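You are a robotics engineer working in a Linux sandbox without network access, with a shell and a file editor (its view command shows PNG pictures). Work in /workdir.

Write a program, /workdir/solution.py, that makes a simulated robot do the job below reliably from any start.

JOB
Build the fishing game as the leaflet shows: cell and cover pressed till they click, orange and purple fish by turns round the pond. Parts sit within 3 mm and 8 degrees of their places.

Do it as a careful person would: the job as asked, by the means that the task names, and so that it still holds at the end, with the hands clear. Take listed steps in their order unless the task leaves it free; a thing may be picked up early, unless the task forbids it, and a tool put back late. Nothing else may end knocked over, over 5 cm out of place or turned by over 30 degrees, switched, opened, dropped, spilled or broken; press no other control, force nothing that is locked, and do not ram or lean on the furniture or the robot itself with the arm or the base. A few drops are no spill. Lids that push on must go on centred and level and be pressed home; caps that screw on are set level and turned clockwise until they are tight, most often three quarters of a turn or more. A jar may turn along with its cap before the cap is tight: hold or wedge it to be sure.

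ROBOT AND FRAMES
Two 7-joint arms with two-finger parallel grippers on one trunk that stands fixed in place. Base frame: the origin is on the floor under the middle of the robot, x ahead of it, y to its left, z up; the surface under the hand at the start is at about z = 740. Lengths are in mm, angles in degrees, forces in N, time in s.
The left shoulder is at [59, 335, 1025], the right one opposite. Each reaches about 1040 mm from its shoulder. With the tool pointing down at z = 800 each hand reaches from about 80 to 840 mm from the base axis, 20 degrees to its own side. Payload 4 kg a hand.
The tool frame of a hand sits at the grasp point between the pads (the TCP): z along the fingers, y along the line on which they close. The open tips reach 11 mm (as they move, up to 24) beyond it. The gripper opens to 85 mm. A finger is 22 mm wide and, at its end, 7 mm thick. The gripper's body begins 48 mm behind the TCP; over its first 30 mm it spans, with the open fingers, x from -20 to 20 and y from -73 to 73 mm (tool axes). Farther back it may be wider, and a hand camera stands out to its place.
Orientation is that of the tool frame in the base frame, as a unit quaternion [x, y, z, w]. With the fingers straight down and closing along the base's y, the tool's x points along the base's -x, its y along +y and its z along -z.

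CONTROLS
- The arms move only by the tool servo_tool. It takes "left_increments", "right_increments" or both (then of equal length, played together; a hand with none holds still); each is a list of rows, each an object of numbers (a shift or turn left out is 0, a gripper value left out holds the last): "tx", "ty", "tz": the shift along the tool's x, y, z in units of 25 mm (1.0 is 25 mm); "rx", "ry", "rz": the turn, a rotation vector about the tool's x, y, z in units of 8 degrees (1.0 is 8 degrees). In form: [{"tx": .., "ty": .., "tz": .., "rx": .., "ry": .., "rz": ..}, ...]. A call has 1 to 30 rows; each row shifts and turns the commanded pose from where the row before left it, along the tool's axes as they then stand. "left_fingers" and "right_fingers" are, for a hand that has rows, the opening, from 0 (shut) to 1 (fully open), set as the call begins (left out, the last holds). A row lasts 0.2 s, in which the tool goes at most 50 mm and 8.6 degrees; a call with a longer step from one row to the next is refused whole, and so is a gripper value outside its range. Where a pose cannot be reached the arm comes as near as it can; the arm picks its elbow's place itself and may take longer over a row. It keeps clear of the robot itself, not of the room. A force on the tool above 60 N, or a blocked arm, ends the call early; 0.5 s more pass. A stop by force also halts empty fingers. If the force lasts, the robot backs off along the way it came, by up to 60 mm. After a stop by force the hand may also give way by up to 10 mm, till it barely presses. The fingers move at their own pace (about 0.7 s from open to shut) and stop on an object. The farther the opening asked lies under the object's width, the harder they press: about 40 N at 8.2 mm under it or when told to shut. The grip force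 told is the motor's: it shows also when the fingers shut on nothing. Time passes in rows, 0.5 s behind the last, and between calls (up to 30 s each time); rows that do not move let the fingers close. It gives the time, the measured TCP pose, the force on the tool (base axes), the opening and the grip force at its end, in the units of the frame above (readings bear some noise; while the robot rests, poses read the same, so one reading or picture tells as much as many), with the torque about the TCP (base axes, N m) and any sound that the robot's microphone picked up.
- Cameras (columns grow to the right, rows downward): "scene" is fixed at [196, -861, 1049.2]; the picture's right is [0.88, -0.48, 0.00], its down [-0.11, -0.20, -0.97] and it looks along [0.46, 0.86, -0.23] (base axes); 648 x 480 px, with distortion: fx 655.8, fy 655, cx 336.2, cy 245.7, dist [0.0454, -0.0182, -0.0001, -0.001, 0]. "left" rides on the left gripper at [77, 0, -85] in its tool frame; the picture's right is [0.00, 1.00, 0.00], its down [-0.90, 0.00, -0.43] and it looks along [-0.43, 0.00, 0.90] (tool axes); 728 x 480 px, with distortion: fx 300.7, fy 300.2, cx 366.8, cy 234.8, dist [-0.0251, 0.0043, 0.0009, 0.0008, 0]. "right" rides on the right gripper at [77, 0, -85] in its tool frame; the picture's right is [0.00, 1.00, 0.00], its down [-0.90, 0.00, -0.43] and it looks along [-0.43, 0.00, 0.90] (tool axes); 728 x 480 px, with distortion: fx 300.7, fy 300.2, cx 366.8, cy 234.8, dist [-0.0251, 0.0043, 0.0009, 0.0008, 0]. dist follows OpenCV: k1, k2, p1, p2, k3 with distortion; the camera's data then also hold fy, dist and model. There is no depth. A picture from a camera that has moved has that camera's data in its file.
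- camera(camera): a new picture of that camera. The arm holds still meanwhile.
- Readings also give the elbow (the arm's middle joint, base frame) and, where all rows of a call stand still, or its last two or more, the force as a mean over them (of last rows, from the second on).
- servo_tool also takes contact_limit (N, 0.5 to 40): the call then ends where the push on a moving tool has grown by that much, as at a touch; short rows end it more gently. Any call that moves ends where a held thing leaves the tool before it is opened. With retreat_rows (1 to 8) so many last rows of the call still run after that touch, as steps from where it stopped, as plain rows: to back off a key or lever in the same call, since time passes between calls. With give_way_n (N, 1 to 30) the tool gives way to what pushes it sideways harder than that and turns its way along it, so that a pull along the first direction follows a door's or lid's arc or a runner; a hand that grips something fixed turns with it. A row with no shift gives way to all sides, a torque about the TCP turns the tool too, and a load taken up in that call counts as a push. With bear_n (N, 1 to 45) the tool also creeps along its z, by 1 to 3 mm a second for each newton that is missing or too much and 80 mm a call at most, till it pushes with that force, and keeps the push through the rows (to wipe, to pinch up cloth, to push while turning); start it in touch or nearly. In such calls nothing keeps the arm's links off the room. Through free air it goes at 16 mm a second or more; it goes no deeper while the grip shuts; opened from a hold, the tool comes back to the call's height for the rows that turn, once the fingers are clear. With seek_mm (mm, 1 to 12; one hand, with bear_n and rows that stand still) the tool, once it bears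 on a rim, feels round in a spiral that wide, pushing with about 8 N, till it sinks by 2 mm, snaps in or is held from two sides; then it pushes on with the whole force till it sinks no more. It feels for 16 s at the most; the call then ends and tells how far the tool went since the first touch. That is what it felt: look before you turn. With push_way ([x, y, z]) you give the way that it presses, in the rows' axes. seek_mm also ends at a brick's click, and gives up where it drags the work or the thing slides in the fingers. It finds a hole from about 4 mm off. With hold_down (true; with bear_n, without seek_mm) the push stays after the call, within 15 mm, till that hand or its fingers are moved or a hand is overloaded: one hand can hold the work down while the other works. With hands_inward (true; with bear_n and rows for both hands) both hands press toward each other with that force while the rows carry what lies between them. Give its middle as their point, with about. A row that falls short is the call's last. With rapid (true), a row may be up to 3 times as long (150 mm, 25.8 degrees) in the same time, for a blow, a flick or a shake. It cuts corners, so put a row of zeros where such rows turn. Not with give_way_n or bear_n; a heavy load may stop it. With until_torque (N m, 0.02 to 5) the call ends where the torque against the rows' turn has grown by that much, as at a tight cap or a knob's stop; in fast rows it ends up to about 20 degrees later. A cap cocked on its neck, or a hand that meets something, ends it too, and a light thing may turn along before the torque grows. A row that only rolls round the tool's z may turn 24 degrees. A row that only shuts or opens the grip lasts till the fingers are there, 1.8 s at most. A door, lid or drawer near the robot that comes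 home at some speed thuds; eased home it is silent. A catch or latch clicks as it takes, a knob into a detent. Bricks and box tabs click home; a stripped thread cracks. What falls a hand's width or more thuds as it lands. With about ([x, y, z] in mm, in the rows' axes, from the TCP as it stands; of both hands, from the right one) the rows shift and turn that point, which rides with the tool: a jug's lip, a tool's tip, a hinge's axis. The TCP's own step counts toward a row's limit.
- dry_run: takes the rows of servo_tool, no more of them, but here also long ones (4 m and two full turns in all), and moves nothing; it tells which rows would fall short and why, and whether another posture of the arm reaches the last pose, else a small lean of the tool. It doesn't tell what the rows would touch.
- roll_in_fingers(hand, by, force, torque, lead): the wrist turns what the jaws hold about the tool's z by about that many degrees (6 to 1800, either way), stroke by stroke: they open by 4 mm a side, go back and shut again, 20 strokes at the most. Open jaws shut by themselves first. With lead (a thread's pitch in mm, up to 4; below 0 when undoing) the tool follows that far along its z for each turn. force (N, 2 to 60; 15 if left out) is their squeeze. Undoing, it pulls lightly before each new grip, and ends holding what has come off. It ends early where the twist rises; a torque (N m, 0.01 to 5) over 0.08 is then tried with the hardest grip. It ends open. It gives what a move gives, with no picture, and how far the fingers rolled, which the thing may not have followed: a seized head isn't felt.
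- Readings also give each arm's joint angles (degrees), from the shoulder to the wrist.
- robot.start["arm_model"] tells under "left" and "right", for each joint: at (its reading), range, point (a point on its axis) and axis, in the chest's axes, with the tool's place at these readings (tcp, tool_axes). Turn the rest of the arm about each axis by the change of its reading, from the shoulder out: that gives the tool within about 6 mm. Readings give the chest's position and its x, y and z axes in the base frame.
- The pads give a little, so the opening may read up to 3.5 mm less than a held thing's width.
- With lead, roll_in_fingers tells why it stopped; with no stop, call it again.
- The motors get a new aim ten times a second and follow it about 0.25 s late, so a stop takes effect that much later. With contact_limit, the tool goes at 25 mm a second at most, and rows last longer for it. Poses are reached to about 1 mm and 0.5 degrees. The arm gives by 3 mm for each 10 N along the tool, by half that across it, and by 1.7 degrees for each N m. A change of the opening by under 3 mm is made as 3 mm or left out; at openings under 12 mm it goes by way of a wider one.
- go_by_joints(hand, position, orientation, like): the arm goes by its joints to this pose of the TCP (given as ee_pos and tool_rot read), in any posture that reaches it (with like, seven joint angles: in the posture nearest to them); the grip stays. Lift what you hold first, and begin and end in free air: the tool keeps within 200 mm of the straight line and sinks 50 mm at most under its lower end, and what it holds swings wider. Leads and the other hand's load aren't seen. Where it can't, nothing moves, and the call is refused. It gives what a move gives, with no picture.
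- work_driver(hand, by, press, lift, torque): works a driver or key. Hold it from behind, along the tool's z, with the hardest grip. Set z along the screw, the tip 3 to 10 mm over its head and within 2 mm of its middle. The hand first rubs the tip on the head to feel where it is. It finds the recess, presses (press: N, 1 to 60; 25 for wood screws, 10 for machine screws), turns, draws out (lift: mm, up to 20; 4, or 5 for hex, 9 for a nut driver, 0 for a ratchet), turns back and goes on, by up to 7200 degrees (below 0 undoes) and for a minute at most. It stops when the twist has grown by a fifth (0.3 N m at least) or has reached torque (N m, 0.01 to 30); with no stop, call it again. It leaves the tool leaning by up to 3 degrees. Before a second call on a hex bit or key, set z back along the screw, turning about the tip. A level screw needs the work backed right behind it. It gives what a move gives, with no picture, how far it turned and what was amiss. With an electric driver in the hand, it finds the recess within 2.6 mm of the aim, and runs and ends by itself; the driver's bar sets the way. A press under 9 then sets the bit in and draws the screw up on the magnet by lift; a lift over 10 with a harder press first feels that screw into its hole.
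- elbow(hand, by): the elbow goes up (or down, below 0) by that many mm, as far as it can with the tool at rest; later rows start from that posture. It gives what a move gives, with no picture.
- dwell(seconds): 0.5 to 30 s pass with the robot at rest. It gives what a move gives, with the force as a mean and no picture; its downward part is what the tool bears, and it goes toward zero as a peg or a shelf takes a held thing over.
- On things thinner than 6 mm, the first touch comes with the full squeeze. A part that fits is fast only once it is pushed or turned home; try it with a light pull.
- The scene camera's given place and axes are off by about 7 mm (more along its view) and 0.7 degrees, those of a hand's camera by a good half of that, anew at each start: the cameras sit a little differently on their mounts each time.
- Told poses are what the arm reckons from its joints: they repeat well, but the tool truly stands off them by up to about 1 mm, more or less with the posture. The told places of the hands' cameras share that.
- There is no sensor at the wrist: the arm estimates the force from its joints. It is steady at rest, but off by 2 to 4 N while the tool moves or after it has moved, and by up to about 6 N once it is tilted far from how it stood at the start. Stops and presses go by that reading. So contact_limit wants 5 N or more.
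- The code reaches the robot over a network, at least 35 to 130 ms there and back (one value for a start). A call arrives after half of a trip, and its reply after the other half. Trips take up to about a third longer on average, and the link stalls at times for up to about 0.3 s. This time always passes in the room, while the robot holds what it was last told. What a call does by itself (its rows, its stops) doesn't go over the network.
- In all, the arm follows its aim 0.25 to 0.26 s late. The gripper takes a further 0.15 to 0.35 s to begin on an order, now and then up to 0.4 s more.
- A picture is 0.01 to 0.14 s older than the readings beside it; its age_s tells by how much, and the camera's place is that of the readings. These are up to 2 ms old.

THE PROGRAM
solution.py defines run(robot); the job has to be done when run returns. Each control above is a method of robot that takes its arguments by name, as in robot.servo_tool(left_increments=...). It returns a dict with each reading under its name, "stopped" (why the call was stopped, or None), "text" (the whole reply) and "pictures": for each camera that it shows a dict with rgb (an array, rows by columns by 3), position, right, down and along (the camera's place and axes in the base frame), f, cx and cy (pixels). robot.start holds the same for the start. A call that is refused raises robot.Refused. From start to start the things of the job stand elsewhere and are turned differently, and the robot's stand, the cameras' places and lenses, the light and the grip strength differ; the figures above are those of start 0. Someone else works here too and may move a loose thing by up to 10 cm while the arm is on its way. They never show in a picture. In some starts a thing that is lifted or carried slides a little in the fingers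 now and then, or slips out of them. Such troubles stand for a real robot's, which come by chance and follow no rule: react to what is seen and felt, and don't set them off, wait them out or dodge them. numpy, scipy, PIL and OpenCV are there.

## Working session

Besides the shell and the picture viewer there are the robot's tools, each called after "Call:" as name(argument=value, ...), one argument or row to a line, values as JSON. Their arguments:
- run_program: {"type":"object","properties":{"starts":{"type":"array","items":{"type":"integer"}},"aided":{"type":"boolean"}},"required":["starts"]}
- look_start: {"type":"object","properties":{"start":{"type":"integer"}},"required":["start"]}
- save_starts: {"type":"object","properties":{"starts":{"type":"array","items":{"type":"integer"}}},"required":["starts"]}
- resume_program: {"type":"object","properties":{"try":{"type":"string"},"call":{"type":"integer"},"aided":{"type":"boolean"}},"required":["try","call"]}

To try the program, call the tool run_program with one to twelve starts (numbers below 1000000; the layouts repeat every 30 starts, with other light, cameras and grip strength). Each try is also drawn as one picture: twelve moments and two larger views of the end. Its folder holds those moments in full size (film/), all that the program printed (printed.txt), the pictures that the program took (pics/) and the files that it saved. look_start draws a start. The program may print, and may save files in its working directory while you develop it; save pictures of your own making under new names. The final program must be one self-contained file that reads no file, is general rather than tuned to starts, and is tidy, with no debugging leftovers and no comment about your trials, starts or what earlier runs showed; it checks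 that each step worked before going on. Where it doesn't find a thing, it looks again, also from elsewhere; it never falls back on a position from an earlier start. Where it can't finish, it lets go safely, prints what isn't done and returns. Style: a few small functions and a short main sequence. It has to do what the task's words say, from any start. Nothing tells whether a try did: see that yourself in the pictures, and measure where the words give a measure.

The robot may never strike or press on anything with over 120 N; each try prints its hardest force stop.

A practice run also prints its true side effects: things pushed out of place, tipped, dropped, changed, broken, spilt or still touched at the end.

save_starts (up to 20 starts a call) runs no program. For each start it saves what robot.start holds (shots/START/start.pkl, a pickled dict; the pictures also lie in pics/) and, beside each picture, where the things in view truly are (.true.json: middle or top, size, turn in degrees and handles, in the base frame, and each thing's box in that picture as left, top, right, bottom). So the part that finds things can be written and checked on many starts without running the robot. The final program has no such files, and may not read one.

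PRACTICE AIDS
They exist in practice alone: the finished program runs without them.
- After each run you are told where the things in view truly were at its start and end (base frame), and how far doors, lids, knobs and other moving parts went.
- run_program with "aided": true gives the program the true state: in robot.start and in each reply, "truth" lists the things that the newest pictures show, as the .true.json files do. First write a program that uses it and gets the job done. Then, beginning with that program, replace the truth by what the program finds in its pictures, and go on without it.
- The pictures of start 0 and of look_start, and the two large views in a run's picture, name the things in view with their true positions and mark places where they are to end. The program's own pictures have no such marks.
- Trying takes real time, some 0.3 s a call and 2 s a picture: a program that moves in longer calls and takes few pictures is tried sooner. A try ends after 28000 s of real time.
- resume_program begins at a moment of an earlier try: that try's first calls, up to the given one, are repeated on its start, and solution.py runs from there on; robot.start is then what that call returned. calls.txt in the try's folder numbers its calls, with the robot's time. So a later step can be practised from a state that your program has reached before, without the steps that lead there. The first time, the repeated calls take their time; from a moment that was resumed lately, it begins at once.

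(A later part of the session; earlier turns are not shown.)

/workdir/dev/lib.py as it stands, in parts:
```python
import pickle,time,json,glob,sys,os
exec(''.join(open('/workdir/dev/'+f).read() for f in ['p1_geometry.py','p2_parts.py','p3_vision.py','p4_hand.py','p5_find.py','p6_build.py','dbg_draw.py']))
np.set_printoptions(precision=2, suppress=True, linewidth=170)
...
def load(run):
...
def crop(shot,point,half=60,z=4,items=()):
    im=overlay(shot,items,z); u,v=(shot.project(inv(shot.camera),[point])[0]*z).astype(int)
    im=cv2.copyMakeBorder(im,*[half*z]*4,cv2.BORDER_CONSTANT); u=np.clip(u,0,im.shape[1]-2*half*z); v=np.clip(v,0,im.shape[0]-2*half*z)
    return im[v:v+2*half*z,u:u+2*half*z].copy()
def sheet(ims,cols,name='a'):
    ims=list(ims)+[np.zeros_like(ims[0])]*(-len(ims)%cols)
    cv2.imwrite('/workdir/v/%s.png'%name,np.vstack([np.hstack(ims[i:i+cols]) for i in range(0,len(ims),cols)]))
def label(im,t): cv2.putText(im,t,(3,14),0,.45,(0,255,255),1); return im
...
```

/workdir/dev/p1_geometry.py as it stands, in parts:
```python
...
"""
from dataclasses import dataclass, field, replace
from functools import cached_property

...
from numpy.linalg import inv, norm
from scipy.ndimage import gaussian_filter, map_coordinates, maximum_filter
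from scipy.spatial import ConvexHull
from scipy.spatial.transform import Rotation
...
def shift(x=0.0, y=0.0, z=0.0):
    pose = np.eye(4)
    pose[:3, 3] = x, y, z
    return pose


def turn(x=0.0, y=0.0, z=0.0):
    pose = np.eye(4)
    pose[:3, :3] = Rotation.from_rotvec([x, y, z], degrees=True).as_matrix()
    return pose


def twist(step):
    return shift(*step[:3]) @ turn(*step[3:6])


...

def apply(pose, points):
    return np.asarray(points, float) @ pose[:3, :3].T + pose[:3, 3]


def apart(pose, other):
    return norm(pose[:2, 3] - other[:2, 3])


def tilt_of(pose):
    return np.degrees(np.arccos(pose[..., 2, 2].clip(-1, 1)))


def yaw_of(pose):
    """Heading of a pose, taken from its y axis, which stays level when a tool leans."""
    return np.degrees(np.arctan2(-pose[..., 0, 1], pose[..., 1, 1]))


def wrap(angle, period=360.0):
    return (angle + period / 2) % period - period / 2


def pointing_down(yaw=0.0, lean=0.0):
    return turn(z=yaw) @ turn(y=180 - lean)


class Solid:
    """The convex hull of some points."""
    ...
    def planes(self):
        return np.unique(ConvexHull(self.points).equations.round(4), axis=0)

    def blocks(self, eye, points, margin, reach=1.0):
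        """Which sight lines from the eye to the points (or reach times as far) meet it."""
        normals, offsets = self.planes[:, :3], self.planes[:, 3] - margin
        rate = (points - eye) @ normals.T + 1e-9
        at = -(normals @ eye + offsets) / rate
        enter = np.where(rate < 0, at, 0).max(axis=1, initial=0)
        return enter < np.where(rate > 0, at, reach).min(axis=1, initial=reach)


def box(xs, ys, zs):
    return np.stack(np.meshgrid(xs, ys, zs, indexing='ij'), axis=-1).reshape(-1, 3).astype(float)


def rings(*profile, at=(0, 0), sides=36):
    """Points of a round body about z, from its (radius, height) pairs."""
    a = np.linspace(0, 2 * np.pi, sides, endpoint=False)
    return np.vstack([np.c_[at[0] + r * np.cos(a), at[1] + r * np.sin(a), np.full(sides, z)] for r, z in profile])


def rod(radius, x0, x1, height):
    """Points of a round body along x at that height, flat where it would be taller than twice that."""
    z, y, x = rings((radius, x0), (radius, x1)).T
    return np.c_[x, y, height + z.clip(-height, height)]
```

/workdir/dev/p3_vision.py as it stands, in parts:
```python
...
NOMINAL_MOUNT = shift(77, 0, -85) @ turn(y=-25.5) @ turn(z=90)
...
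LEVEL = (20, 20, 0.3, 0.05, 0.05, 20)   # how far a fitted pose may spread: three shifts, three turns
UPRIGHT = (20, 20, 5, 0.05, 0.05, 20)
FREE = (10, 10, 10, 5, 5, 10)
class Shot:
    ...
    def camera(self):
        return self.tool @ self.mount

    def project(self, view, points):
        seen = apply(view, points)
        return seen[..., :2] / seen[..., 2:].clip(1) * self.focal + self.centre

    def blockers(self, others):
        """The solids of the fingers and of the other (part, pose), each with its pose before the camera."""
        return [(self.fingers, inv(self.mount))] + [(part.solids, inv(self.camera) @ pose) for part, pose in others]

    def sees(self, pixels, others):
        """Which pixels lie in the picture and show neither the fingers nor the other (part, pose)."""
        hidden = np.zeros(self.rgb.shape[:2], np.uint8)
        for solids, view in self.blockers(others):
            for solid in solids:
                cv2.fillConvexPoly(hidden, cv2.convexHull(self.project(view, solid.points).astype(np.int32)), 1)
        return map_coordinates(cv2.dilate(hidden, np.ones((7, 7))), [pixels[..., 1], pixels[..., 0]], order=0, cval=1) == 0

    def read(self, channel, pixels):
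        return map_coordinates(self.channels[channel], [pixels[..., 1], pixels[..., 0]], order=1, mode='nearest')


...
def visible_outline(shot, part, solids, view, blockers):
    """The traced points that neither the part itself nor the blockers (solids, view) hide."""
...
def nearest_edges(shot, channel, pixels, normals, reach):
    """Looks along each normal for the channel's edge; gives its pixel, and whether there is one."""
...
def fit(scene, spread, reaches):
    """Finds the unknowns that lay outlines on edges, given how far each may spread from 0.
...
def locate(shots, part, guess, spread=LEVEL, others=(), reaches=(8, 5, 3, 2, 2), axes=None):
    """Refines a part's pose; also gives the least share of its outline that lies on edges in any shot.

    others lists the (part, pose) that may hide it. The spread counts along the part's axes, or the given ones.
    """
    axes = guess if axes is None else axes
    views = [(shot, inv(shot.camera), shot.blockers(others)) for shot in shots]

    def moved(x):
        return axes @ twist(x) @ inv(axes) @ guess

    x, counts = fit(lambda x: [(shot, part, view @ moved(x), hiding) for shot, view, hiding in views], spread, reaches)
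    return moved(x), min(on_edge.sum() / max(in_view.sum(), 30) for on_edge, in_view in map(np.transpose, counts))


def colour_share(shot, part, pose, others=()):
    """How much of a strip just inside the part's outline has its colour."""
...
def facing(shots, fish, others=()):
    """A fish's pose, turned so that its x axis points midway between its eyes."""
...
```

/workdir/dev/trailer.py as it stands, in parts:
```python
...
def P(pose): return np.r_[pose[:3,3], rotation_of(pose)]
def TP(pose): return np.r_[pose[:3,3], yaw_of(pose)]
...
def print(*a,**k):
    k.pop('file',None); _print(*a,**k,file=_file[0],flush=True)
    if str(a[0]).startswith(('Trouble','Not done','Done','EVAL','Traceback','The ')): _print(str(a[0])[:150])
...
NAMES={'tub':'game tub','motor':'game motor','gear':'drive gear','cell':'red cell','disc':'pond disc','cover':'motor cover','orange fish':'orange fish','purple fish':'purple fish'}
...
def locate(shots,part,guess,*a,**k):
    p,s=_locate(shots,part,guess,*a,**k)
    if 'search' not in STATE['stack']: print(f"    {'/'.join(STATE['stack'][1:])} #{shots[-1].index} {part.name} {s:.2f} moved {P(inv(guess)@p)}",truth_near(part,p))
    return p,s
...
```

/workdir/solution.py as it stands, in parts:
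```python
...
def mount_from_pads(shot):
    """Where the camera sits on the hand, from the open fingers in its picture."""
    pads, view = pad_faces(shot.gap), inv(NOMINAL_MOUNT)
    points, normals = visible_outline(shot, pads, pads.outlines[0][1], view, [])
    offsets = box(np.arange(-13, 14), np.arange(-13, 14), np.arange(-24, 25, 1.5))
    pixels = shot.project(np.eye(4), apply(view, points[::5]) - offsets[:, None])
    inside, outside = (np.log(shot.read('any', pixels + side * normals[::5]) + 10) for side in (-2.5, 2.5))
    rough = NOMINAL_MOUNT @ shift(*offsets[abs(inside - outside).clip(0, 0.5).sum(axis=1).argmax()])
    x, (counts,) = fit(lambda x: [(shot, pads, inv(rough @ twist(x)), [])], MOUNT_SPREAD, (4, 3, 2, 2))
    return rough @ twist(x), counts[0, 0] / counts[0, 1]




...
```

```bash
cd /workdir/dev; mkdir -p old1; cp p*.py trailer.py lib.py old1/
python - <<'E'
import re
s=open('p1_geometry.py').read()
s=s.replace("from dataclasses import dataclass, field, replace\n","from dataclasses import dataclass\n")
s=s.replace("from scipy.ndimage import gaussian_filter, map_coordinates, maximum_filter\n","from scipy.ndimage import (distance_transform_edt, gaussian_filter, gaussian_gradient_magnitude,\n                           map_coordinates, maximum_filter)\n")
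s=s.replace("""def apply(pose, points):
    return np.asarray(points, float) @ pose[:3, :3].T + pose[:3, 3]
""","""def apply(pose, points):
    return np.asarray(points, float) @ pose[:3, :3].T + pose[:3, 3]


def about(axes, motion):
    \"\"\"The motion, carried out about the given axes.\"\"\"
    return axes @ motion @ inv(axes)
""")
s=s.replace("""    def blocks(self""","""    def depth(self, points):
        return -(points @ self.planes[:, :3].T + self.planes[:, 3]).max(axis=1)

    def blocks(self""")
open('p1_geometry.py','w').write(s)
E
cat > p2_parts.py <<'E'
# ---------------------------------------------------------------- the gripper

def tip_reach(gap):
    """How far the fingertips stand beyond the TCP: they swing on links as they close."""
    return np.sqrt(57.5 ** 2 - (gap / 2 - 5.7) ** 2) - 33.6


def finger_solids(gap):
    half, tip = gap / 2, tip_reach(gap)
    solids = [Solid(box((-32, 32), (-35, 35), (-80, -62)))]
    for side in (1, -1):
        def block(x, y0, y1, z0, z1):
            return box((-x, 0, x), (side * y0, side * y1), (z0, z1))
        solids += [Solid(block(11, half, half + 7, tip - 40, tip - 2)),
                   Solid(block(8, half, half + 11, tip - 38, tip - 6), block(14, half, half + 22, tip - 55, tip - 36)),
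                   Solid(block(20, half, half + 34, tip - 60, tip - 40), block(20, 2, 70, -80, -75))]
    return solids


def pad_faces(gap):
    """The light sides of the two finger pads that face the camera."""
    half, tip = gap / 2, tip_reach(gap)
    faces = [Solid(box([11.25], (side * (half + 1.5), side * (half + 6.55)), (tip - 37.35, tip - 3.3))) for side in (1, -1)]
    return Part('pads', [], [('any', faces)])


def grips_at(width, tips, yaws):
    """The width and the tool's poses of grips from above, with the fingertips at that place."""
    return width, np.array([shift(*tips) @ shift(z=8 * abs(np.sin(np.radians(lean)))) @ pointing_down(yaw, lean)
                            @ shift(z=-tip_reach(width)) for yaw in yaws for lean in range(-30, 31, 2)])


def holds_across(width, middle, yaws=(0,), roll=0):
    """The width and the tool's poses of grips from every side, closing on a line through that place."""
    return width, np.array([shift(*middle) @ turn(x=roll) @ pointing_down(yaw, lean) @ shift(z=depth - tip_reach(width))
                            for depth in (5, 2.5) for yaw in yaws for lean in range(0, 360, 5)])


# ---------------------------------------------------------------- the parts

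@dataclass(eq=False)
class Part:
    name: str
    solids: list                # what it hides from the camera, and where the fingers can't be
    outlines: list              # (picture channel, solids whose joint outline stands out in it)
    patches: list = None        # (channel, middle, radius) of the patches by which it is first spotted
    hues: tuple = None          # range of the hue inside its first outline, unless it is grey or white
    period: float = 360.0       # its outline is the same again after this turn about z
    topples: int = 40           # by how much it may lie tilted
    twins: tuple = (np.eye(4),)     # turns that make no difference to the game
    grips: tuple = None         # by which it can be seated
    holds: tuple = ()           # by which it can only be set down anew
    seat: np.ndarray = None     # its pose on what carries it
    entry: float = 0.0          # height over the seat at which it can first touch
    proud: float = 0.0          # height over the seat at which it rests until it is pressed
    button: np.ndarray = None   # pose of the shut fingertips that press it home

    @cached_property
    def points(self):
        return np.vstack([solid.points for _, solids in self.outlines for solid in solids])

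    @cached_property
    def middle(self):
        return (self.points.min(axis=0) + self.points.max(axis=0)) / 2

    @cached_property
    def size(self):
        return np.ptp(self.points, axis=0).max()


ALL_ROUND = range(0, 360, 15)
HOLES = [turn(z=angle) @ shift(44) for angle in range(0, 360, 60)]


def make_tub():
    solids = [Solid(rings((70.3, 0), (70.3, 19.2), sides=96)), Solid(box((60, 129.95), (-43, 43), (0, 13.3))),
              Solid(box((55, 70.5), (-43, 43), (0, 19.2)))]
    return Part('tub', [], [('green', solids)], [('green', (12, 0, 10), 75)], (105, 160), topples=0)


def make_walls():
    pond = [apply(turn(z=angle), box((65, 73), (-10, 10), (0, 19))) for angle in ALL_ROUND]
    sides = [box((60, 130), (y - 4, y + 4), (0, 13)) for y in (-41, 41)] + [box((125, 133), (-43, 43), (0, 13))]
    floors = [rings((70, 0), (70, 3)), box((60, 130), (-43, 43), (0, 6)), rings((6, 0), (6, 30))]
    return Part('walls', [Solid(points) for points in pond + sides + floors], [])


def make_motor():
    cap, can = Solid(rod(9.7, -12.3, -8.05, 7.5)), Solid(rod(9.7, -8.05, 12.3, 7.5))
    worm, top = Solid(rod(2.9, 20.1, 34.55, 7.5)), Solid(box((-8.05, 12.3), (-6.55, 6.55), [15]))
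    return Part('motor', [cap, can, worm], [('any', [can]), ('dark', [cap]), ('any', [top]), ('light', [worm])],
                [('dark', (-10, 0, 9), 6), ('light', (27, 0, 8), 5)], topples=60,
                grips=grips_at(24.5, (0, 0, 10.8), (90, -90)), holds=[holds_across(19.4, (1, 0, 7.5), (0, 180))],
                seat=shift(94.85, -24.7, 6.4) @ turn(z=90), entry=9)


def make_gear():
    solids = [Solid(rings((12, 0), (12, 5))), Solid(rings((5, 5), (5, 14)))]
    outlines = [('light', [Solid(rings((12.45, 5.05)))]), ('dark', [Solid(rings((2.25, 14)))]), ('any', [Solid(rings((5, 14)))])]
    return Part('gear', solids, outlines, [('light', (0, 0, 6), 12)], period=0, topples=180,
                twins=[turn(z=angle) for angle in range(0, 360, 6)],
                grips=grips_at(10, (0, 2, 8.7), (90, -90)), holds=[holds_across(24.5, (0, 0, 3))],
                seat=shift(79, 0, 11.5), entry=11)


def make_cell():
    red, bare = Solid(rod(7.05, -25, 12.85, 7)), Solid(rod(7.05, 12.85, 24, 7))
    return Part('cell', [red, bare], [('red', [red]), ('any', [bare])], [('red', (-6, 0, 7), 13)], (-15, 12),
                twins=[about(shift(z=7), turn(x=angle)) for angle in range(-90, 91, 5)],
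                grips=grips_at(14, (0, 0, 5), (0, 180)), holds=[holds_across(14, (x, 0, 7), (0, 180)) for x in (-16, 0, 16)],
                seat=shift(117.05, 2, 6.7) @ turn(z=90), entry=11, proud=4.2, button=shift(z=14) @ pointing_down())


def make_disc():
    plate, knob = Solid(rings((66.1, 0), (66.1, 5.6), sides=96)), Solid(rings((10.9, 5), (10.9, 25.5), (9.5, 27.5)))
    holes = [Solid(rings((9.1, 5.6), at=hole[:2, 3])) for hole in HOLES]
    return Part('disc', [plate, knob], [('blue', [plate]), ('unlit', holes)], [('blue', (0, 0, 6), 66)], (185, 220),
                period=60, twins=[turn(z=angle) for angle in range(0, 360, 60)],
                grips=grips_at(22, (0, 0, 11), ALL_ROUND), seat=shift(z=12), entry=18)


def make_cover():
    shell, switch = Solid(box((-29.35, 29.35), (-42.75, 42.75), (2.9, 18.4))), Solid(box((8.1, 20.1), (-11.9, 11.9), [18.4]))
    return Part('cover', [shell], [('yellow', [shell]), ('dark', [switch])], [('yellow', (0, 0, 12), 40)], (35, 65),
                grips=grips_at(58.7, (0, 0, 11.5), (90, -90)), holds=[holds_across(85.5 - 26.8, (0, y, 14), (90, -90)) for y in (-25, 25)],
                seat=shift(100.6, 0, 11), entry=7, proud=1.2, button=shift(-4, 0, 18.4) @ pointing_down(90))


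def make_fish(colour, channel, hues):
    body = Solid(rings((10.3, 10), (11.5, 12.5), (11.85, 15), (11.85, 19), (11.75, 22), (11.3, 26), (9.7, 31)))
    foot = Solid(rings((5.8, 0), (7.4, 3), (8.6, 11)))
    return Part(colour + ' fish', [body, foot], [(channel, [body, foot])], [(channel, (0, 0, 19), 12)], hues,
                period=0, topples=180, grips=grips_at(23.5, (0, 0, 16), ALL_ROUND),
                holds=[holds_across(23.5, (0, 0, 18), ALL_ROUND), holds_across(31, (0, 0, 15.5), roll=90)],
                seat=shift(z=-6.7), entry=12)


TUB, WALLS = make_tub(), make_walls()
MOTOR, GEAR, CELL, DISC, COVER = make_motor(), make_gear(), make_cell(), make_disc(), make_cover()
FISH = ORANGE, PURPLE = make_fish('orange', 'red', (13, 34)), make_fish('purple', 'purple', (250, 325))


E
sed -i 's/85.5 - 26.8/58.7/' p2_parts.py
cat > p5_find.py <<'E'
# ---------------------------------------------------------------- finding

MOUNT_SPREAD = (8, 8, 8, 0.4, 0.4, 0.4)


def mount_from_pads(shot):
    """Where the camera sits on the hand, from the open fingers in its picture."""
    pads, view = pad_faces(shot.gap), inv(NOMINAL_MOUNT)
    points, normals = visible_outline(shot, pads, pads.outlines[0][1], view, [])
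    offsets = box(np.arange(-13, 14), np.arange(-13, 14), np.arange(-24, 25, 1.5))
    pixels = shot.project(np.eye(4), apply(view, points[::5]) - offsets[:, None])
    inside, outside = (np.log(shot.read('any', pixels + side * normals[::5]) + 10) for side in (-2.5, 2.5))
    rough = NOMINAL_MOUNT @ shift(*offsets[abs(inside - outside).clip(0, 0.5).sum(axis=1).argmax()])
    x, _ = fit(lambda x: [(shot, pads, inv(rough @ twist(x)), [])], MOUNT_SPREAD, (4, 3, 2, 2))
    return rough @ twist(x)


def lattice(space, step):
    """A grid of points through a space, given by its three ranges."""
    spans = [np.arange(low, high + 0.1, step) for low, high in space]
    return box(*spans).reshape(*map(len, spans), 3)


def patches_like(shots, channel, radius, space, others):
    """Places in the space where a patch of that radius stands out in all shots, the clearest first."""
    grid, response = lattice(space, radius / 4), 1
    for shot in shots:
        pixels = shot.project(inv(shot.camera), grid)
        seen, values = shot.sees(pixels, others) * 1.0, shot.read(channel, pixels)
        near, far = (gaussian_filter(values * seen, (s, s, 0)) / (gaussian_filter(seen, (s, s, 0)) + 1e-6) for s in (2, 5))
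        response = response * ((near - far).clip(0) * seen) ** (1 / len(shots))
    peaks = (response == maximum_filter(response, 7)) & (response > 3)
    return grid[peaks][np.argsort(-response[peaks])]


def attitudes(part, most):
    """The ways in which a part can lie, up to that tilt."""
    return np.array([about(turn(z=way), turn(y=tilt)) @ turn(z=yaw) for tilt in range(0, most + 1, 20)
                     for way in np.linspace(0, 360, int(16 * np.sin(np.radians(tilt))) + 1, endpoint=False)
                     for yaw in np.arange(0, part.period or 1, 15)])


def slide_to_match(shots, part, poses, offsets):
    """Shifts each pose by the offset at which its outline matches best; gives (score, pose), the best first."""
    matches = []
    for pose in poses:
        scores = []
        for shot in shots:
            view = inv(shot.camera)
            probe = max(1.5, part.size / 27 * shot.focal[0] / (view @ pose)[2, 3])
            for channel, solids in part.outlines:
                points, normals = (found[::2] for found in visible_outline(shot, part, solids, view @ pose, []))
                pixels = shot.project(view, apply(pose, points) + offsets[:, None])
                drop = shot.read(channel, pixels - probe * normals) - shot.read(channel, pixels + probe * normals)
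                scores.append(np.tanh((0.6 * abs(drop) if channel == 'any' else drop) / 25))
        score = np.hstack(scores).sum(axis=1) / max(20, np.hstack(scores).shape[1])
        matches.append((score.max(), shift(*offsets[score.argmax()]) @ pose))
    return best_first(matches)


def best_first(rated):
    return sorted(rated, key=lambda entry: -entry[0])


def judge(shots, part, guess, spread, others):
    """Refines a rough pose; gives how well the pictures bear it out, and the pose."""
    reaches = (14, 10, 7, 5, 3, 2, 2) if part.size > 60 else (6, 4, 3, 2, 2)
    pose, support = locate(shots, part, guess, spread, others, reaches)
    return support * min(colour_share(shot, part, pose, others) for shot in shots), pose


def scan(shot, part, area, table, others):
    """The poses at which the part seems to stand in a picture from afar, the likeliest first."""
    steps = np.arange(-4, 5) * part.size / 22
    guesses = []
    for channel, middle, radius in part.patches:
        for place in patches_like([shot], channel, radius, [*area, [table + middle[2]] * 2], others)[:20]:
            matches = slide_to_match([shot], part, shift(*place) @ attitudes(part, 0) @ inv(shift(*middle)), box(steps, steps, [0]))
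            guesses += [(score, pose) for score, pose in matches[:1] if score > 0.2 and colour_share(shot, part, pose, others) > 0.3]
    judged = [(score, *judge([shot], part, guess, LEVEL, others)) for score, guess in best_first(guesses)[:7]]
    found = best_first([(quality * np.sqrt(score), pose) for score, quality, pose in judged])
    return [(quality, pose) for k, (quality, pose) in enumerate(found)
            if quality > 0.1 and all(apart(pose, better) > 10 for _, better in found[:k])]


def rummage(shots, part, guess, table, others):
    """Tries the part in every attitude wherever two close pictures show its patches near the guess."""
    place, spread = apply(guess, part.middle), 30 + 0.6 * part.size
    space = [(place[0] - spread, place[0] + spread), (place[1] - spread, place[1] + spread), (table + 4, table + 54)]
    steps = np.arange(-2, 3) * part.size / 18
    for channel, middle, radius in part.patches:
        for place in patches_like(shots, channel, radius, space, others)[:2]:
            poses = shift(*place) @ attitudes(part, part.topples) @ inv(shift(*middle))
            for _, pose in slide_to_match(shots, part, poses, box(steps, steps, steps))[:5]:
                yield judge(shots, part, pose, FREE, others)


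def levelled(part, pose):
    """The pose with its tilt taken out."""
    upright = Rotation.align_vectors([(0, 0, 1)], [pose[:3, 2]])[0].as_rotvec(degrees=True)
    return about(shift(*apply(pose, part.middle)), turn(*upright)) @ pose


def measure(shots, part, guess, table, others):
    """How well two close pictures bear out the part near the guess, and its pose."""
    quality, pose = judge(shots, part, guess, FREE, others)
    if quality < 0.75:
        quality, pose = best_first([(quality, pose), *rummage(shots, part, guess, table, others)])[0]
    quality, pose = best_first([(quality - 0.06, pose), judge(shots, part, levelled(part, pose), UPRIGHT, others)])[0]
    return quality, facing(shots, pose, others) if part in FISH else pose


def bare_spot(shot, table):
    """A place on the table, in easy reach, with nothing near it."""
    grid = lattice([(240, 720), (-600, 120), (table, table)], 2)[:, :, 0]
    pixels = shot.project(inv(shot.camera), grid)
    plain = gaussian_gradient_magnitude(np.log(shot.read('any', pixels) + 10), 1.5) < 0.015
    room = 2 * distance_transform_edt(np.pad(plain & shot.sees(pixels, []), 1))[1:-1, 1:-1]
    merit = room.clip(0, 130) - 0.1 * norm(grid[..., :2] - (430, -220), axis=-1)
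    return shift(*grid.reshape(-1, 3)[merit.argmax()])


E
python - <<'E'
s=open('p3_vision.py').read()
s=s.replace("        return axes @ twist(x) @ inv(axes) @ guess","        return about(axes, twist(x)) @ guess")
s=s.replace("    axes = guess if axes is None else axes\n","    axes = guess @ shift(*part.middle) if axes is None else axes\n")
open('p3_vision.py','w').write(s)
E
cat > t9.py <<'E'
exec(open('lib.py').read())
# offline: measure on logged two-view pairs
def cen(part): return {'tub':(30,0,14.3),'motor':(10.7,0,6.8),'gear':(0,0,6.3),'cell':(0,0,6.3),'disc':(0,0,13.3),'cover':(0,0,9.4)}.get(part.name,(0,0,14.5))
def err(part,pose,truth):
    c=[t for t in truth if t['name']==NAMES[part.name]]; mid=apply(pose,cen(part))
    t=min(c,key=lambda t:norm(np.array(t['centre'])-mid)); return f"{np.array(t['centre'])-mid} yaw {wrap(t['yaw']+{'cell':90,'orange fish':-90,'purple fish':-90}.get(part.name,0)-yaw_of(pose)):.0f} tilt {t['tilt']}/{tilt_of(pose):.0f}"
L=load('011_start8')
for i in (97,99,104,106,136):
    s=[L[i-1][1],L[i][1]]; cam=s[0].camera; g=shift(*apply(cam,(0,0,176)))@shift(z=-15)
    t=time.time(); q,p=measure(s,PURPLE,g,740.7,[]); print(i,f'{q:.2f}',err(PURPLE,p,L[i][2]),f'{time.time()-t:.1f}s')
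AREA=((300,800),(-620,250))
for i in (95,100,101,102):
    print(i,L[i][0],[(round(q,2),TP(p)) for q,p in scan(L[i][1],PURPLE,AREA,740.7,[])])
L=load('011_start13')
for i in range(38,46):
    print(i,L[i][0],[(round(q,2),TP(p)) for q,p in scan(L[i][1],DISC,AREA,740.7,[])])
s=[L[38][1],L[39][1]]
t=time.time(); q,p=measure(s,DISC,shift(580,-30,740),740.7,[]); print(i,f'{q:.2f}',err(DISC,p,L[38][2]),f'{time.time()-t:.1f}s')
for i in (1,38,39,40,41): print(bare_spot(L[i][1],740.7)[:3,3])
E
python t9.py
```

```text
97 0.81 [1.11 0.78 1.03] yaw -0 tilt 33/36 0.8s
99 0.75 [ 0.84  0.66 -0.3 ] yaw 2 tilt 34/35 0.7s
104 0.82 [1.14 0.74 1.  ] yaw -1 tilt 33/34 0.7s
106 0.76 [ 0.91  0.33 -0.08] yaw 1 tilt 34/35 0.7s
136 0.78 [ 0.88  0.51 -0.09] yaw 0 tilt 34/34 0.7s
95 install/find [(np.float64(0.94), array([ 551.65, -129.26,  740.72,   -1.03])), (np.float64(0.61), array([738.18,  12.55, 740.7 ,  -3.59])), (np.float64(0.49), array([736.54, -78.07, 740.7 ,   0.08]))]
100 install/find [(np.float64(0.41), array([ 552.82, -122.02,  740.71,    5.69]))]
101 install/find [(np.float64(0.6), array([ 556.31, -127.71,  740.7 ,    2.69])), (np.float64(0.43), array([744.21, -77.95, 740.7 ,   1.52]))]
102 install/find [(np.float64(0.83), array([ 549.7 , -125.38,  740.65,   -2.45])), (np.float64(0.64), array([739.27, -75.43, 740.69,  -5.2 ])), (np.float64(0.62), array([737.35,  13.91, 740.69,   1.26]))]
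38 install/find [(np.float64(0.17), array([575.98, -44.51, 740.81,  22.68]))]
39 install/find [(np.float64(0.32), array([581.73, -17.09, 740.71,  27.82]))]
40 install/find [(np.float64(0.26), array([606.23, -46.98, 740.76,  28.24]))]
41 install/find [(np.float64(0.31), array([569.8 , -33.92, 740.66,  20.45]))]
42 install/find []
43 install/find [(np.float64(0.14), array([587.91, -53.05, 740.83,  25.8 ]))]
44 install/find [(np.float64(0.19), array([573.89,  -7.74, 740.67,  27.15]))]
45 install/find [(np.float64(0.12), array([575.53, -54.46, 740.77,  19.75]))]
45 0.94 [-0.15 -0.25 -0.01] yaw -120 tilt 8/8 0.1s
[ 486.  -486.   740.7]
[452.   52.  740.7]
[ 492.  -484.   740.7]
[ 404.  -328.   740.7]
[ 584.  -418.   740.7]
```

```bash
cd /workdir/dev; cat >> p5_find.py <<'E'
def in_fingers(shot, part, expected, width):
    """How well a picture bears out a held part, and its pose: it may have slid or turned between the pads."""
    pads = shot.tool @ shift(z=tip_reach(width) - 3)
    spin = 1 if part.period else 0.05
    pose, support = locate([shot], part, expected, (2, 0.4, 0.15, 0.3, 0.3, spin), reaches=(4, 3, 2, 2), axes=pads)
    fits = [(support + 0.08, pose)]
    if support < 0.85:
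        turns = [turn(y=tip) @ turn(z=yaw) for tip in range(-30, 31, 10) for yaw in (range(-24, 25, 8) if part is DISC else [0])]
        offsets = box(np.arange(-10, 11), [0], np.arange(-4, 15)) @ pads[:3, :3].T
        for _, guess in slide_to_match([shot], part, [about(pads, each) @ expected for each in turns], offsets)[:3]:
            fits.append(locate([shot], part, guess, (4, 0.4, 3, 1, 6, 4 * spin), reaches=(6, 4, 3, 2, 2), axes=pads)[::-1])
    return best_first(fits)[0]


E
cat > t10.py <<'E'
exec(open('t9.py').read().split("L=load")[0])
PARTS={p.name:p for p in (MOTOR,GEAR,CELL,DISC,COVER,ORANGE,PURPLE)}
rng=np.random.default_rng(0)
import collections; R=collections.defaultdict(list)
for run in ['011_start%d'%k for k in (4,5,6,7,8,9,10,11,13)]+['010_start%d'%k for k in (1,2,3)]:
    L=load(run)
    for i,e in enumerate(L.raw):
        if e[0].endswith('aim') and e[6]:
            tag,s,truth,ld,tub=L[i]; part=PARTS[ld[0]]; w=part.grips[0]
            q,p=in_fingers(s,part,s.tool@ld[1],w)
            pads=s.tool@shift(z=tip_reach(w)-3)
            d=P(inv(pads)@p@inv(s.tool@ld[1])@pads)
            if q<0.8 or abs(d[2])>1 or norm(d[3:])>2: print(run,i,part.name,f'{q:.2f}',d,err(part,p,truth))
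            x=np.array([rng.uniform(-5,5),0,rng.uniform(-9,2),0,rng.uniform(-18,18),rng.uniform(-18,18) if part is DISC else 0])*rng.choice([0.3,1])
            q2,p2=in_fingers(s,part,about(pads,twist(x))@p,w)
            e=np.r_[apply(p2,part.middle)-apply(p,part.middle),tilt_of(inv(p)@p2)]
            R[part.name].append(np.r_[q,q2,norm(e[:2]),abs(e[2]),e[3]])
for k,v in R.items(): v=np.array(v); print(k,len(v),'min',v.min(0)[:2],'med',np.median(v,0),'max',v.max(0)[2:])
E
time python t10.py
```

```text
011_start4 18 gear 0.62 [-0.56 -0.05 -0.02 -0.   -0.03 -0.  ] [-0.63  0.13  1.06] yaw -0 tilt 3/0
011_start4 49 orange fish 0.92 [ 1.47  0.04 -2.23  0.1   1.21  0.  ] [ 1.92  0.87 -0.58] yaw 2 tilt 0/1
011_start4 56 orange fish 0.83 [ 0.11 -0.08 -1.59  0.11  3.49  0.01] [-1.14  0.87 -0.1 ] yaw 1 tilt 0/3
011_start4 77 purple fish 0.99 [ 0.49 -0.09 -1.07 -0.16  2.57  0.  ] [ 0.66 -2.    0.2 ] yaw 0 tilt 0/3
011_start4 87 purple fish 0.99 [-0.74 -0.27  0.58 -0.55  4.96 -0.04] [-0.18 -0.88  0.5 ] yaw 3 tilt 1/5
011_start5 21 gear 0.76 [-0.52  0.1  -0.02 -0.   -0.09  0.  ] [-0.54  0.1   1.46] yaw -48 tilt 2/0
011_start6 18 gear 0.66 [-0.55  0.09 -0.02 -0.01 -0.02  0.  ] [ 0.22 -0.68  0.56] yaw 16 tilt 2/0
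011_start6 56 orange fish 0.90 [ 0.54 -0.14 -1.16 -0.14  4.14 -0.01] [-0.64  1.18 -0.61] yaw -0 tilt 0/4
011_start6 70 purple fish 0.95 [-0.99  0.12  0.56  0.13  5.31  0.02] [-0.23 -0.92  1.01] yaw -2 tilt 1/5
011_start6 86 purple fish 0.91 [-0.17 -0.07 -0.6   0.33  4.13  0.02] [ 0.23  0.63 -0.3 ] yaw 1 tilt 1/4
011_start7 18 gear 0.69 [-0.53  0.01 -0.02  0.01  0.03 -0.  ] [0.22 0.07 0.41] yaw 1 tilt 3/0
011_start7 34 disc 0.97 [-0.6   0.14  7.93 -0.95 -2.51 -0.33] [-0.17  0.64 -0.55] yaw 0 tilt 3/3
011_start8 18 gear 0.66 [ 7.82 -0.02 -9.97 -0.22 11.4  -0.04] [ 7.58  5.03 -9.79] yaw -2 tilt 2/11
011_start9 18 gear 0.76 [-0.39 -0.18 -0.03 -0.01 -0.06 -0.  ] [-0.03  0.56  1.44] yaw -21 tilt 3/0
011_start9 57 orange fish 0.78 [ 0.79 -0.02 -1.12  0.11  2.16 -0.  ] [-0.6   1.64 -0.27] yaw 0 tilt 1/2
011_start9 71 purple fish 0.86 [-0.28 -0.12 -0.8   1.36  1.69  0.1 ] [0.97 0.23 0.18] yaw 1 tilt 2/2
011_start9 87 purple fish 0.86 [ 0.08  0.09 -0.19  0.74  2.98  0.06] [0.38 0.12 0.98] yaw 1 tilt 0/3
011_start10 18 gear 0.74 [-0.54  0.05 -0.04  0.01 -0.08  0.  ] [-0.35 -0.41  0.82] yaw 16 tilt 3/0
011_start10 89 purple fish 0.98 [ 0.3  -0.07 -0.45  0.58  2.86  0.05] [0.47 0.41 0.81] yaw 2 tilt 0/3
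011_start11 24 gear 0.70 [-0.66 -0.03 -0.    0.   -0.07 -0.  ] [ 0.43 -0.51  0.73] yaw 29 tilt 1/0
011_start11 67 orange fish 0.74 [ 1.05 -0.13 -0.03 -0.    0.11  0.  ] [-0.15  0.55  0.93] yaw 1 tilt 0/0
011_start11 88 purple fish 0.93 [ 0.56 -0.11 -1.04 -0.13  1.87 -0.01] [-0.7   0.91  0.27] yaw 0 tilt 0/2
011_start13 22 gear 0.74 [-0.79  0.03 -0.04  0.   -0.07 -0.  ] [-0.98 -1.06  0.93] yaw -38 tilt 2/0
010_start1 18 gear 0.72 [-0.62  0.06 -0.03  0.01 -0.05  0.  ] [-0.66 -0.5   0.93] yaw -1 tilt 3/0
010_start1 62 orange fish 0.82 [ 0.   -0.1  -0.53 -0.38  4.35 -0.03] [-0.77  0.97  0.54] yaw 1 tilt 1/5
010_start2 18 gear 0.69 [-0.58  0.11 -0.02  0.01 -0.07  0.  ] [-0.26 -0.7  -0.42] yaw -17 tilt 3/0
010_start2 72 purple fish 0.96 [ 0.39 -0.07 -0.93 -0.11  2.99 -0.  ] [ 0.39  0.81 -0.79] yaw -1 tilt 0/3
010_start2 86 purple fish 0.97 [-1.28 -0.15  0.91 -0.56  5.34 -0.08] [ 0.51 -0.63  0.95] yaw 2 tilt 0/6
010_start3 18 gear 0.59 [-0.79  0.1  -0.03  0.01 -0.06  0.  ] [-0.91 -0.2   1.18] yaw -22 tilt 3/0
010_start3 57 orange fish 0.90 [ 1.13  0.04 -1.79  0.07  1.9   0.  ] [ 0.4   1.91 -0.13] yaw 2 tilt 0/2
010_start3 64 orange fish 0.83 [ 0.02  0.   -0.48 -0.32  3.22 -0.03] [-1.01  1.55  0.57] yaw -1 tilt 1/3
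010_start3 78 purple fish 0.88 [ 0.48 -0.09 -0.81  0.05  2.35  0.  ] [ 0.35  0.22 -0.06] yaw -1 tilt 0/2
010_start3 92 purple fish 1.00 [-0.46 -0.15  0.22  0.08  4.57  0.02] [0.13 0.68 0.91] yaw 3 tilt 1/5
motor 12 min [0.9  0.84] med [1.01 0.95 1.13 1.49 1.21] max [1.81 2.36 2.39]
gear 12 min [0.59 0.56] med [0.7  0.67 1.39 2.42 2.55] max [ 9.32 12.02 40.1 ]
cell 12 min [0.94 0.86] med [1.   0.93 0.2  0.32 0.48] max [1.56 2.42 3.45]
disc 11 min [0.97 0.94] med [1.03 0.97 0.02 0.06 0.04] max [0.11 0.22 0.18]
cover 16 min [1.04 0.94] med [1.08 0.99 0.09 0.12 0.21] max [1.1  1.85 1.89]
orange fish 30 min [0.74 0.72] med [0.93 0.9  0.66 0.57 1.77] max [2.14 1.51 5.12]
purple fish 28 min [0.85 0.8 ] med [0.97 0.97 0.31 0.38 1.61] max [1.23 1.58 4.74]
real	0m20.152s
user	0m19.549s
sys	0m0.805s
```

```bash
cd /workdir/dev; cat > t11.py <<'E'
exec(open('t9.py').read().split("L=load")[0])
PARTS={p.name:p for p in (MOTOR,GEAR,CELL,DISC,COVER,ORANGE,PURPLE)}
ims=[]
for run,i in (('011_start4',18),('011_start8',18),('011_start4',49),('011_start4',87),('011_start6',70),('011_start11',67)):
    tag,s,truth,ld,tub=load(run)[i]; part=PARTS[ld[0]]; w=part.grips[0]
    pads=s.tool@shift(z=tip_reach(w)-3)
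    p,q=locate([s],part,s.tool@ld[1],(2, 0.4, 0.15, 0.3, 0.3, .05), reaches=(4, 3, 2, 2), axes=pads)
    ims.append(label(crop(s,apply(p,part.middle),55,4,[(part,p,[])]),f'{q:.2f}'))
sheet(ims,3)
E
python t11.py
```

```text
(no output)
```

View /workdir/v/a.png

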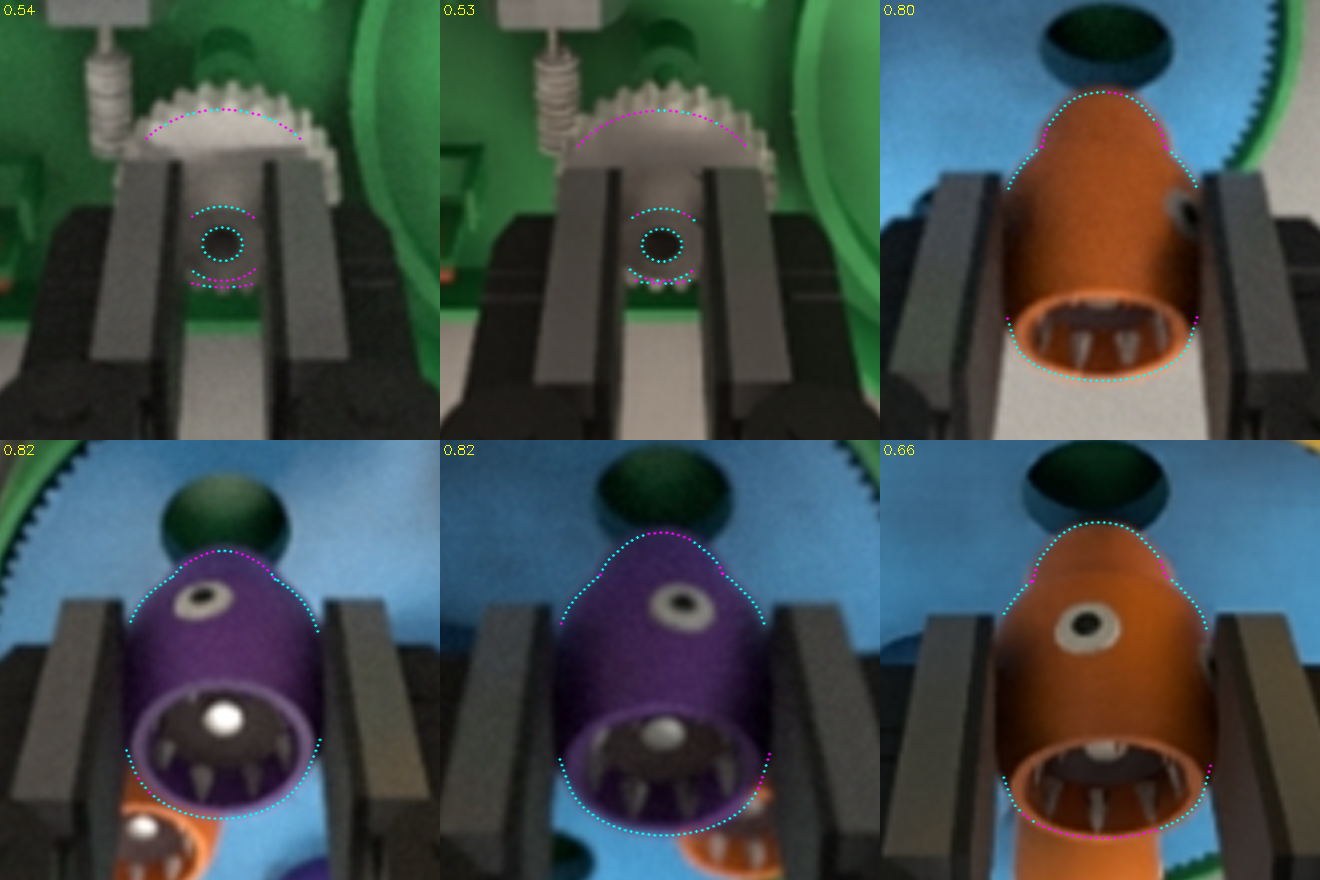

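```bash
cd /workdir/dev; cat > t12.py <<'E'
exec(open('t9.py').read().split("L=load")[0])
PARTS={p.name:p for p in (MOTOR,GEAR,CELL,DISC,COVER,ORANGE,PURPLE)}
data=[]
for run in ['011_start%d'%k for k in (4,5,6,8,9,10,11)]+['010_start%d'%k for k in (2,3)]:
    L=load(run)
    for i,e in enumerate(L.raw):
        if e[0].endswith('aim') and e[6] and 'fish' in e[6][0]:
            tag,s,truth,ld,tub=L[i]; data.append(([s],ld[0],s.tool@ld[1],s.tool@shift(z=tip_reach(23.5)-3),(2, 0.4, 0.15, 0.3, 0.3, .05)))
L=load('011_start8')
for i in (97,99,104,106):
    s=[L[i-1][1],L[i][1]]; g=shift(*apply(s[0].camera,(0,0,176)))@shift(z=-15); q,p=measure(s,PURPLE,g,740.7,[]); data.append((s,PURPLE.name,p,None,FREE))
def model(name,B,F):
    body,foot=Solid(rings(*B)),Solid(rings(*F)); p=PARTS[name]
    return Part(name,[body,foot],[(p.outlines[0][0],[body,foot])],p.patches,p.hues,period=0)
B=[[10.3, 10], [11.5, 12.5], [11.85, 15], [11.85, 19], [11.75, 22], [11.3, 26], [9.7, 31]]; F=[[5.8, 0],[7,1.5], [7.6, 3],[8.1,6], [8.6, 11]]
for it in range(6):
    M={n:model(n,B,F) for n in (ORANGE.name,PURPLE.name)}; res=[]; sup=[]; tl=[]
    for shots,name,pose,axes,spread in data:
        part=M[name]; p,q=locate(shots,part,pose,spread,reaches=(4,3,2,2),axes=axes); sup.append(q)
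        if axes is not None: p2,_=locate(shots,part,p,(4, 0.4, 3, 1, 6, .2),reaches=(3,2,2),axes=axes); tl.append(P(inv(axes)@p2@inv(p)@axes))
        for s in shots:
            view=inv(s.camera)@p; pts,n=visible_outline(s,part,part.solids,view,s.blockers([])); uv=s.project(view,pts)
            e,ok=nearest_edges(s,part.outlines[0][0],uv,n,3); d=((e-uv)*n).sum(1)*apply(view,pts)[:,2]/s.focal[0]
            res+=np.c_[pts[:,2],norm(pts[:,:2],axis=1),d][ok].tolist()
    res=np.array(res); out=[]
    for prof,sel in ((B,res[:,1]>9.2),(F,res[:,1]<=9.2)):
        for r in prof:
            k=sel&(abs(res[:,0]-r[1])<1.3); m=np.median(res[k,2]) if k.sum()>20 else 0; out.append(f'{r[1]}:{m:.2f}({k.sum()})'); r[0]=round(float(r[0]+m),2)
    print(f'{np.mean(sup):.3f}',np.mean(tl,0),np.std(tl,0),' '.join(out))
print(B,F)
E
time python t12.py
```

```text
0.896 [ 0.39 -0.01 -0.8   0.04  1.28 -0.  ] [0.38 0.05 0.52 0.33 0.81 0.  ] 10:0.01(450) 12.5:0.05(750) 15:0.00(71) 19:0.01(37) 22:-0.01(46) 26:-0.13(82) 31:0.17(2178) 0:0.24(461) 1.5:0.16(878) 3:0.31(485) 6:0.38(81) 11:0.00(0)
0.925 [ 0.14 -0.   -0.29  0.04  0.51 -0.  ] [0.39 0.04 0.49 0.33 0.79 0.  ] 10:-0.04(318) 12.5:0.03(778) 15:-0.04(65) 19:-0.02(40) 22:0.02(47) 26:-0.04(73) 31:0.05(2280) 0:0.13(553) 1.5:0.05(679) 3:0.04(647) 6:0.16(135) 11:0.00(0)
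0.923 [ 0.09  0.   -0.16  0.04  0.21  0.  ] [0.37 0.04 0.47 0.32 0.75 0.  ] 10:-0.03(252) 12.5:0.01(815) 15:-0.01(61) 19:-0.00(42) 22:0.00(46) 26:-0.02(69) 31:0.02(2311) 0:0.07(649) 1.5:-0.00(602) 3:0.01(619) 6:0.08(199) 11:0.00(0)
0.922 [ 0.06  0.   -0.1   0.04  0.06  0.  ] [0.37 0.04 0.47 0.33 0.78 0.  ] 10:-0.02(208) 12.5:0.01(826) 15:-0.00(54) 19:-0.02(41) 22:0.00(49) 26:0.00(68) 31:0.01(2329) 0:0.04(767) 1.5:-0.01(499) 3:-0.00(612) 6:0.04(241) 11:0.00(0)
0.920 [ 0.05  0.   -0.05  0.04 -0.01  0.  ] [0.38 0.04 0.47 0.33 0.81 0.  ] 10:-0.01(190) 12.5:0.01(835) 15:0.00(60) 19:0.02(39) 22:-0.00(47) 26:0.00(68) 31:-0.00(2339) 0:0.02(847) 1.5:-0.02(423) 3:0.00(598) 6:0.01(261) 11:0.00(0)
0.921 [ 0.04  0.   -0.04  0.04 -0.01  0.  ] [0.39 0.04 0.48 0.33 0.82 0.  ] 10:-0.02(177) 12.5:0.01(847) 15:0.01(57) 19:-0.01(41) 22:0.00(46) 26:0.00(68) 31:-0.01(2339) 0:0.02(883) 1.5:-0.01(372) 3:0.00(596) 6:0.00(273) 11:0.00(0)
[[10.19, 10], [11.62, 12.5], [11.81, 15], [11.83, 19], [11.76, 22], [11.11, 26], [9.94, 31]] [[6.32, 0], [7.17, 1.5], [7.96, 3], [8.77, 6], [8.6, 11]]
real	0m10.718s
user	0m9.906s
sys	0m1.186s
```

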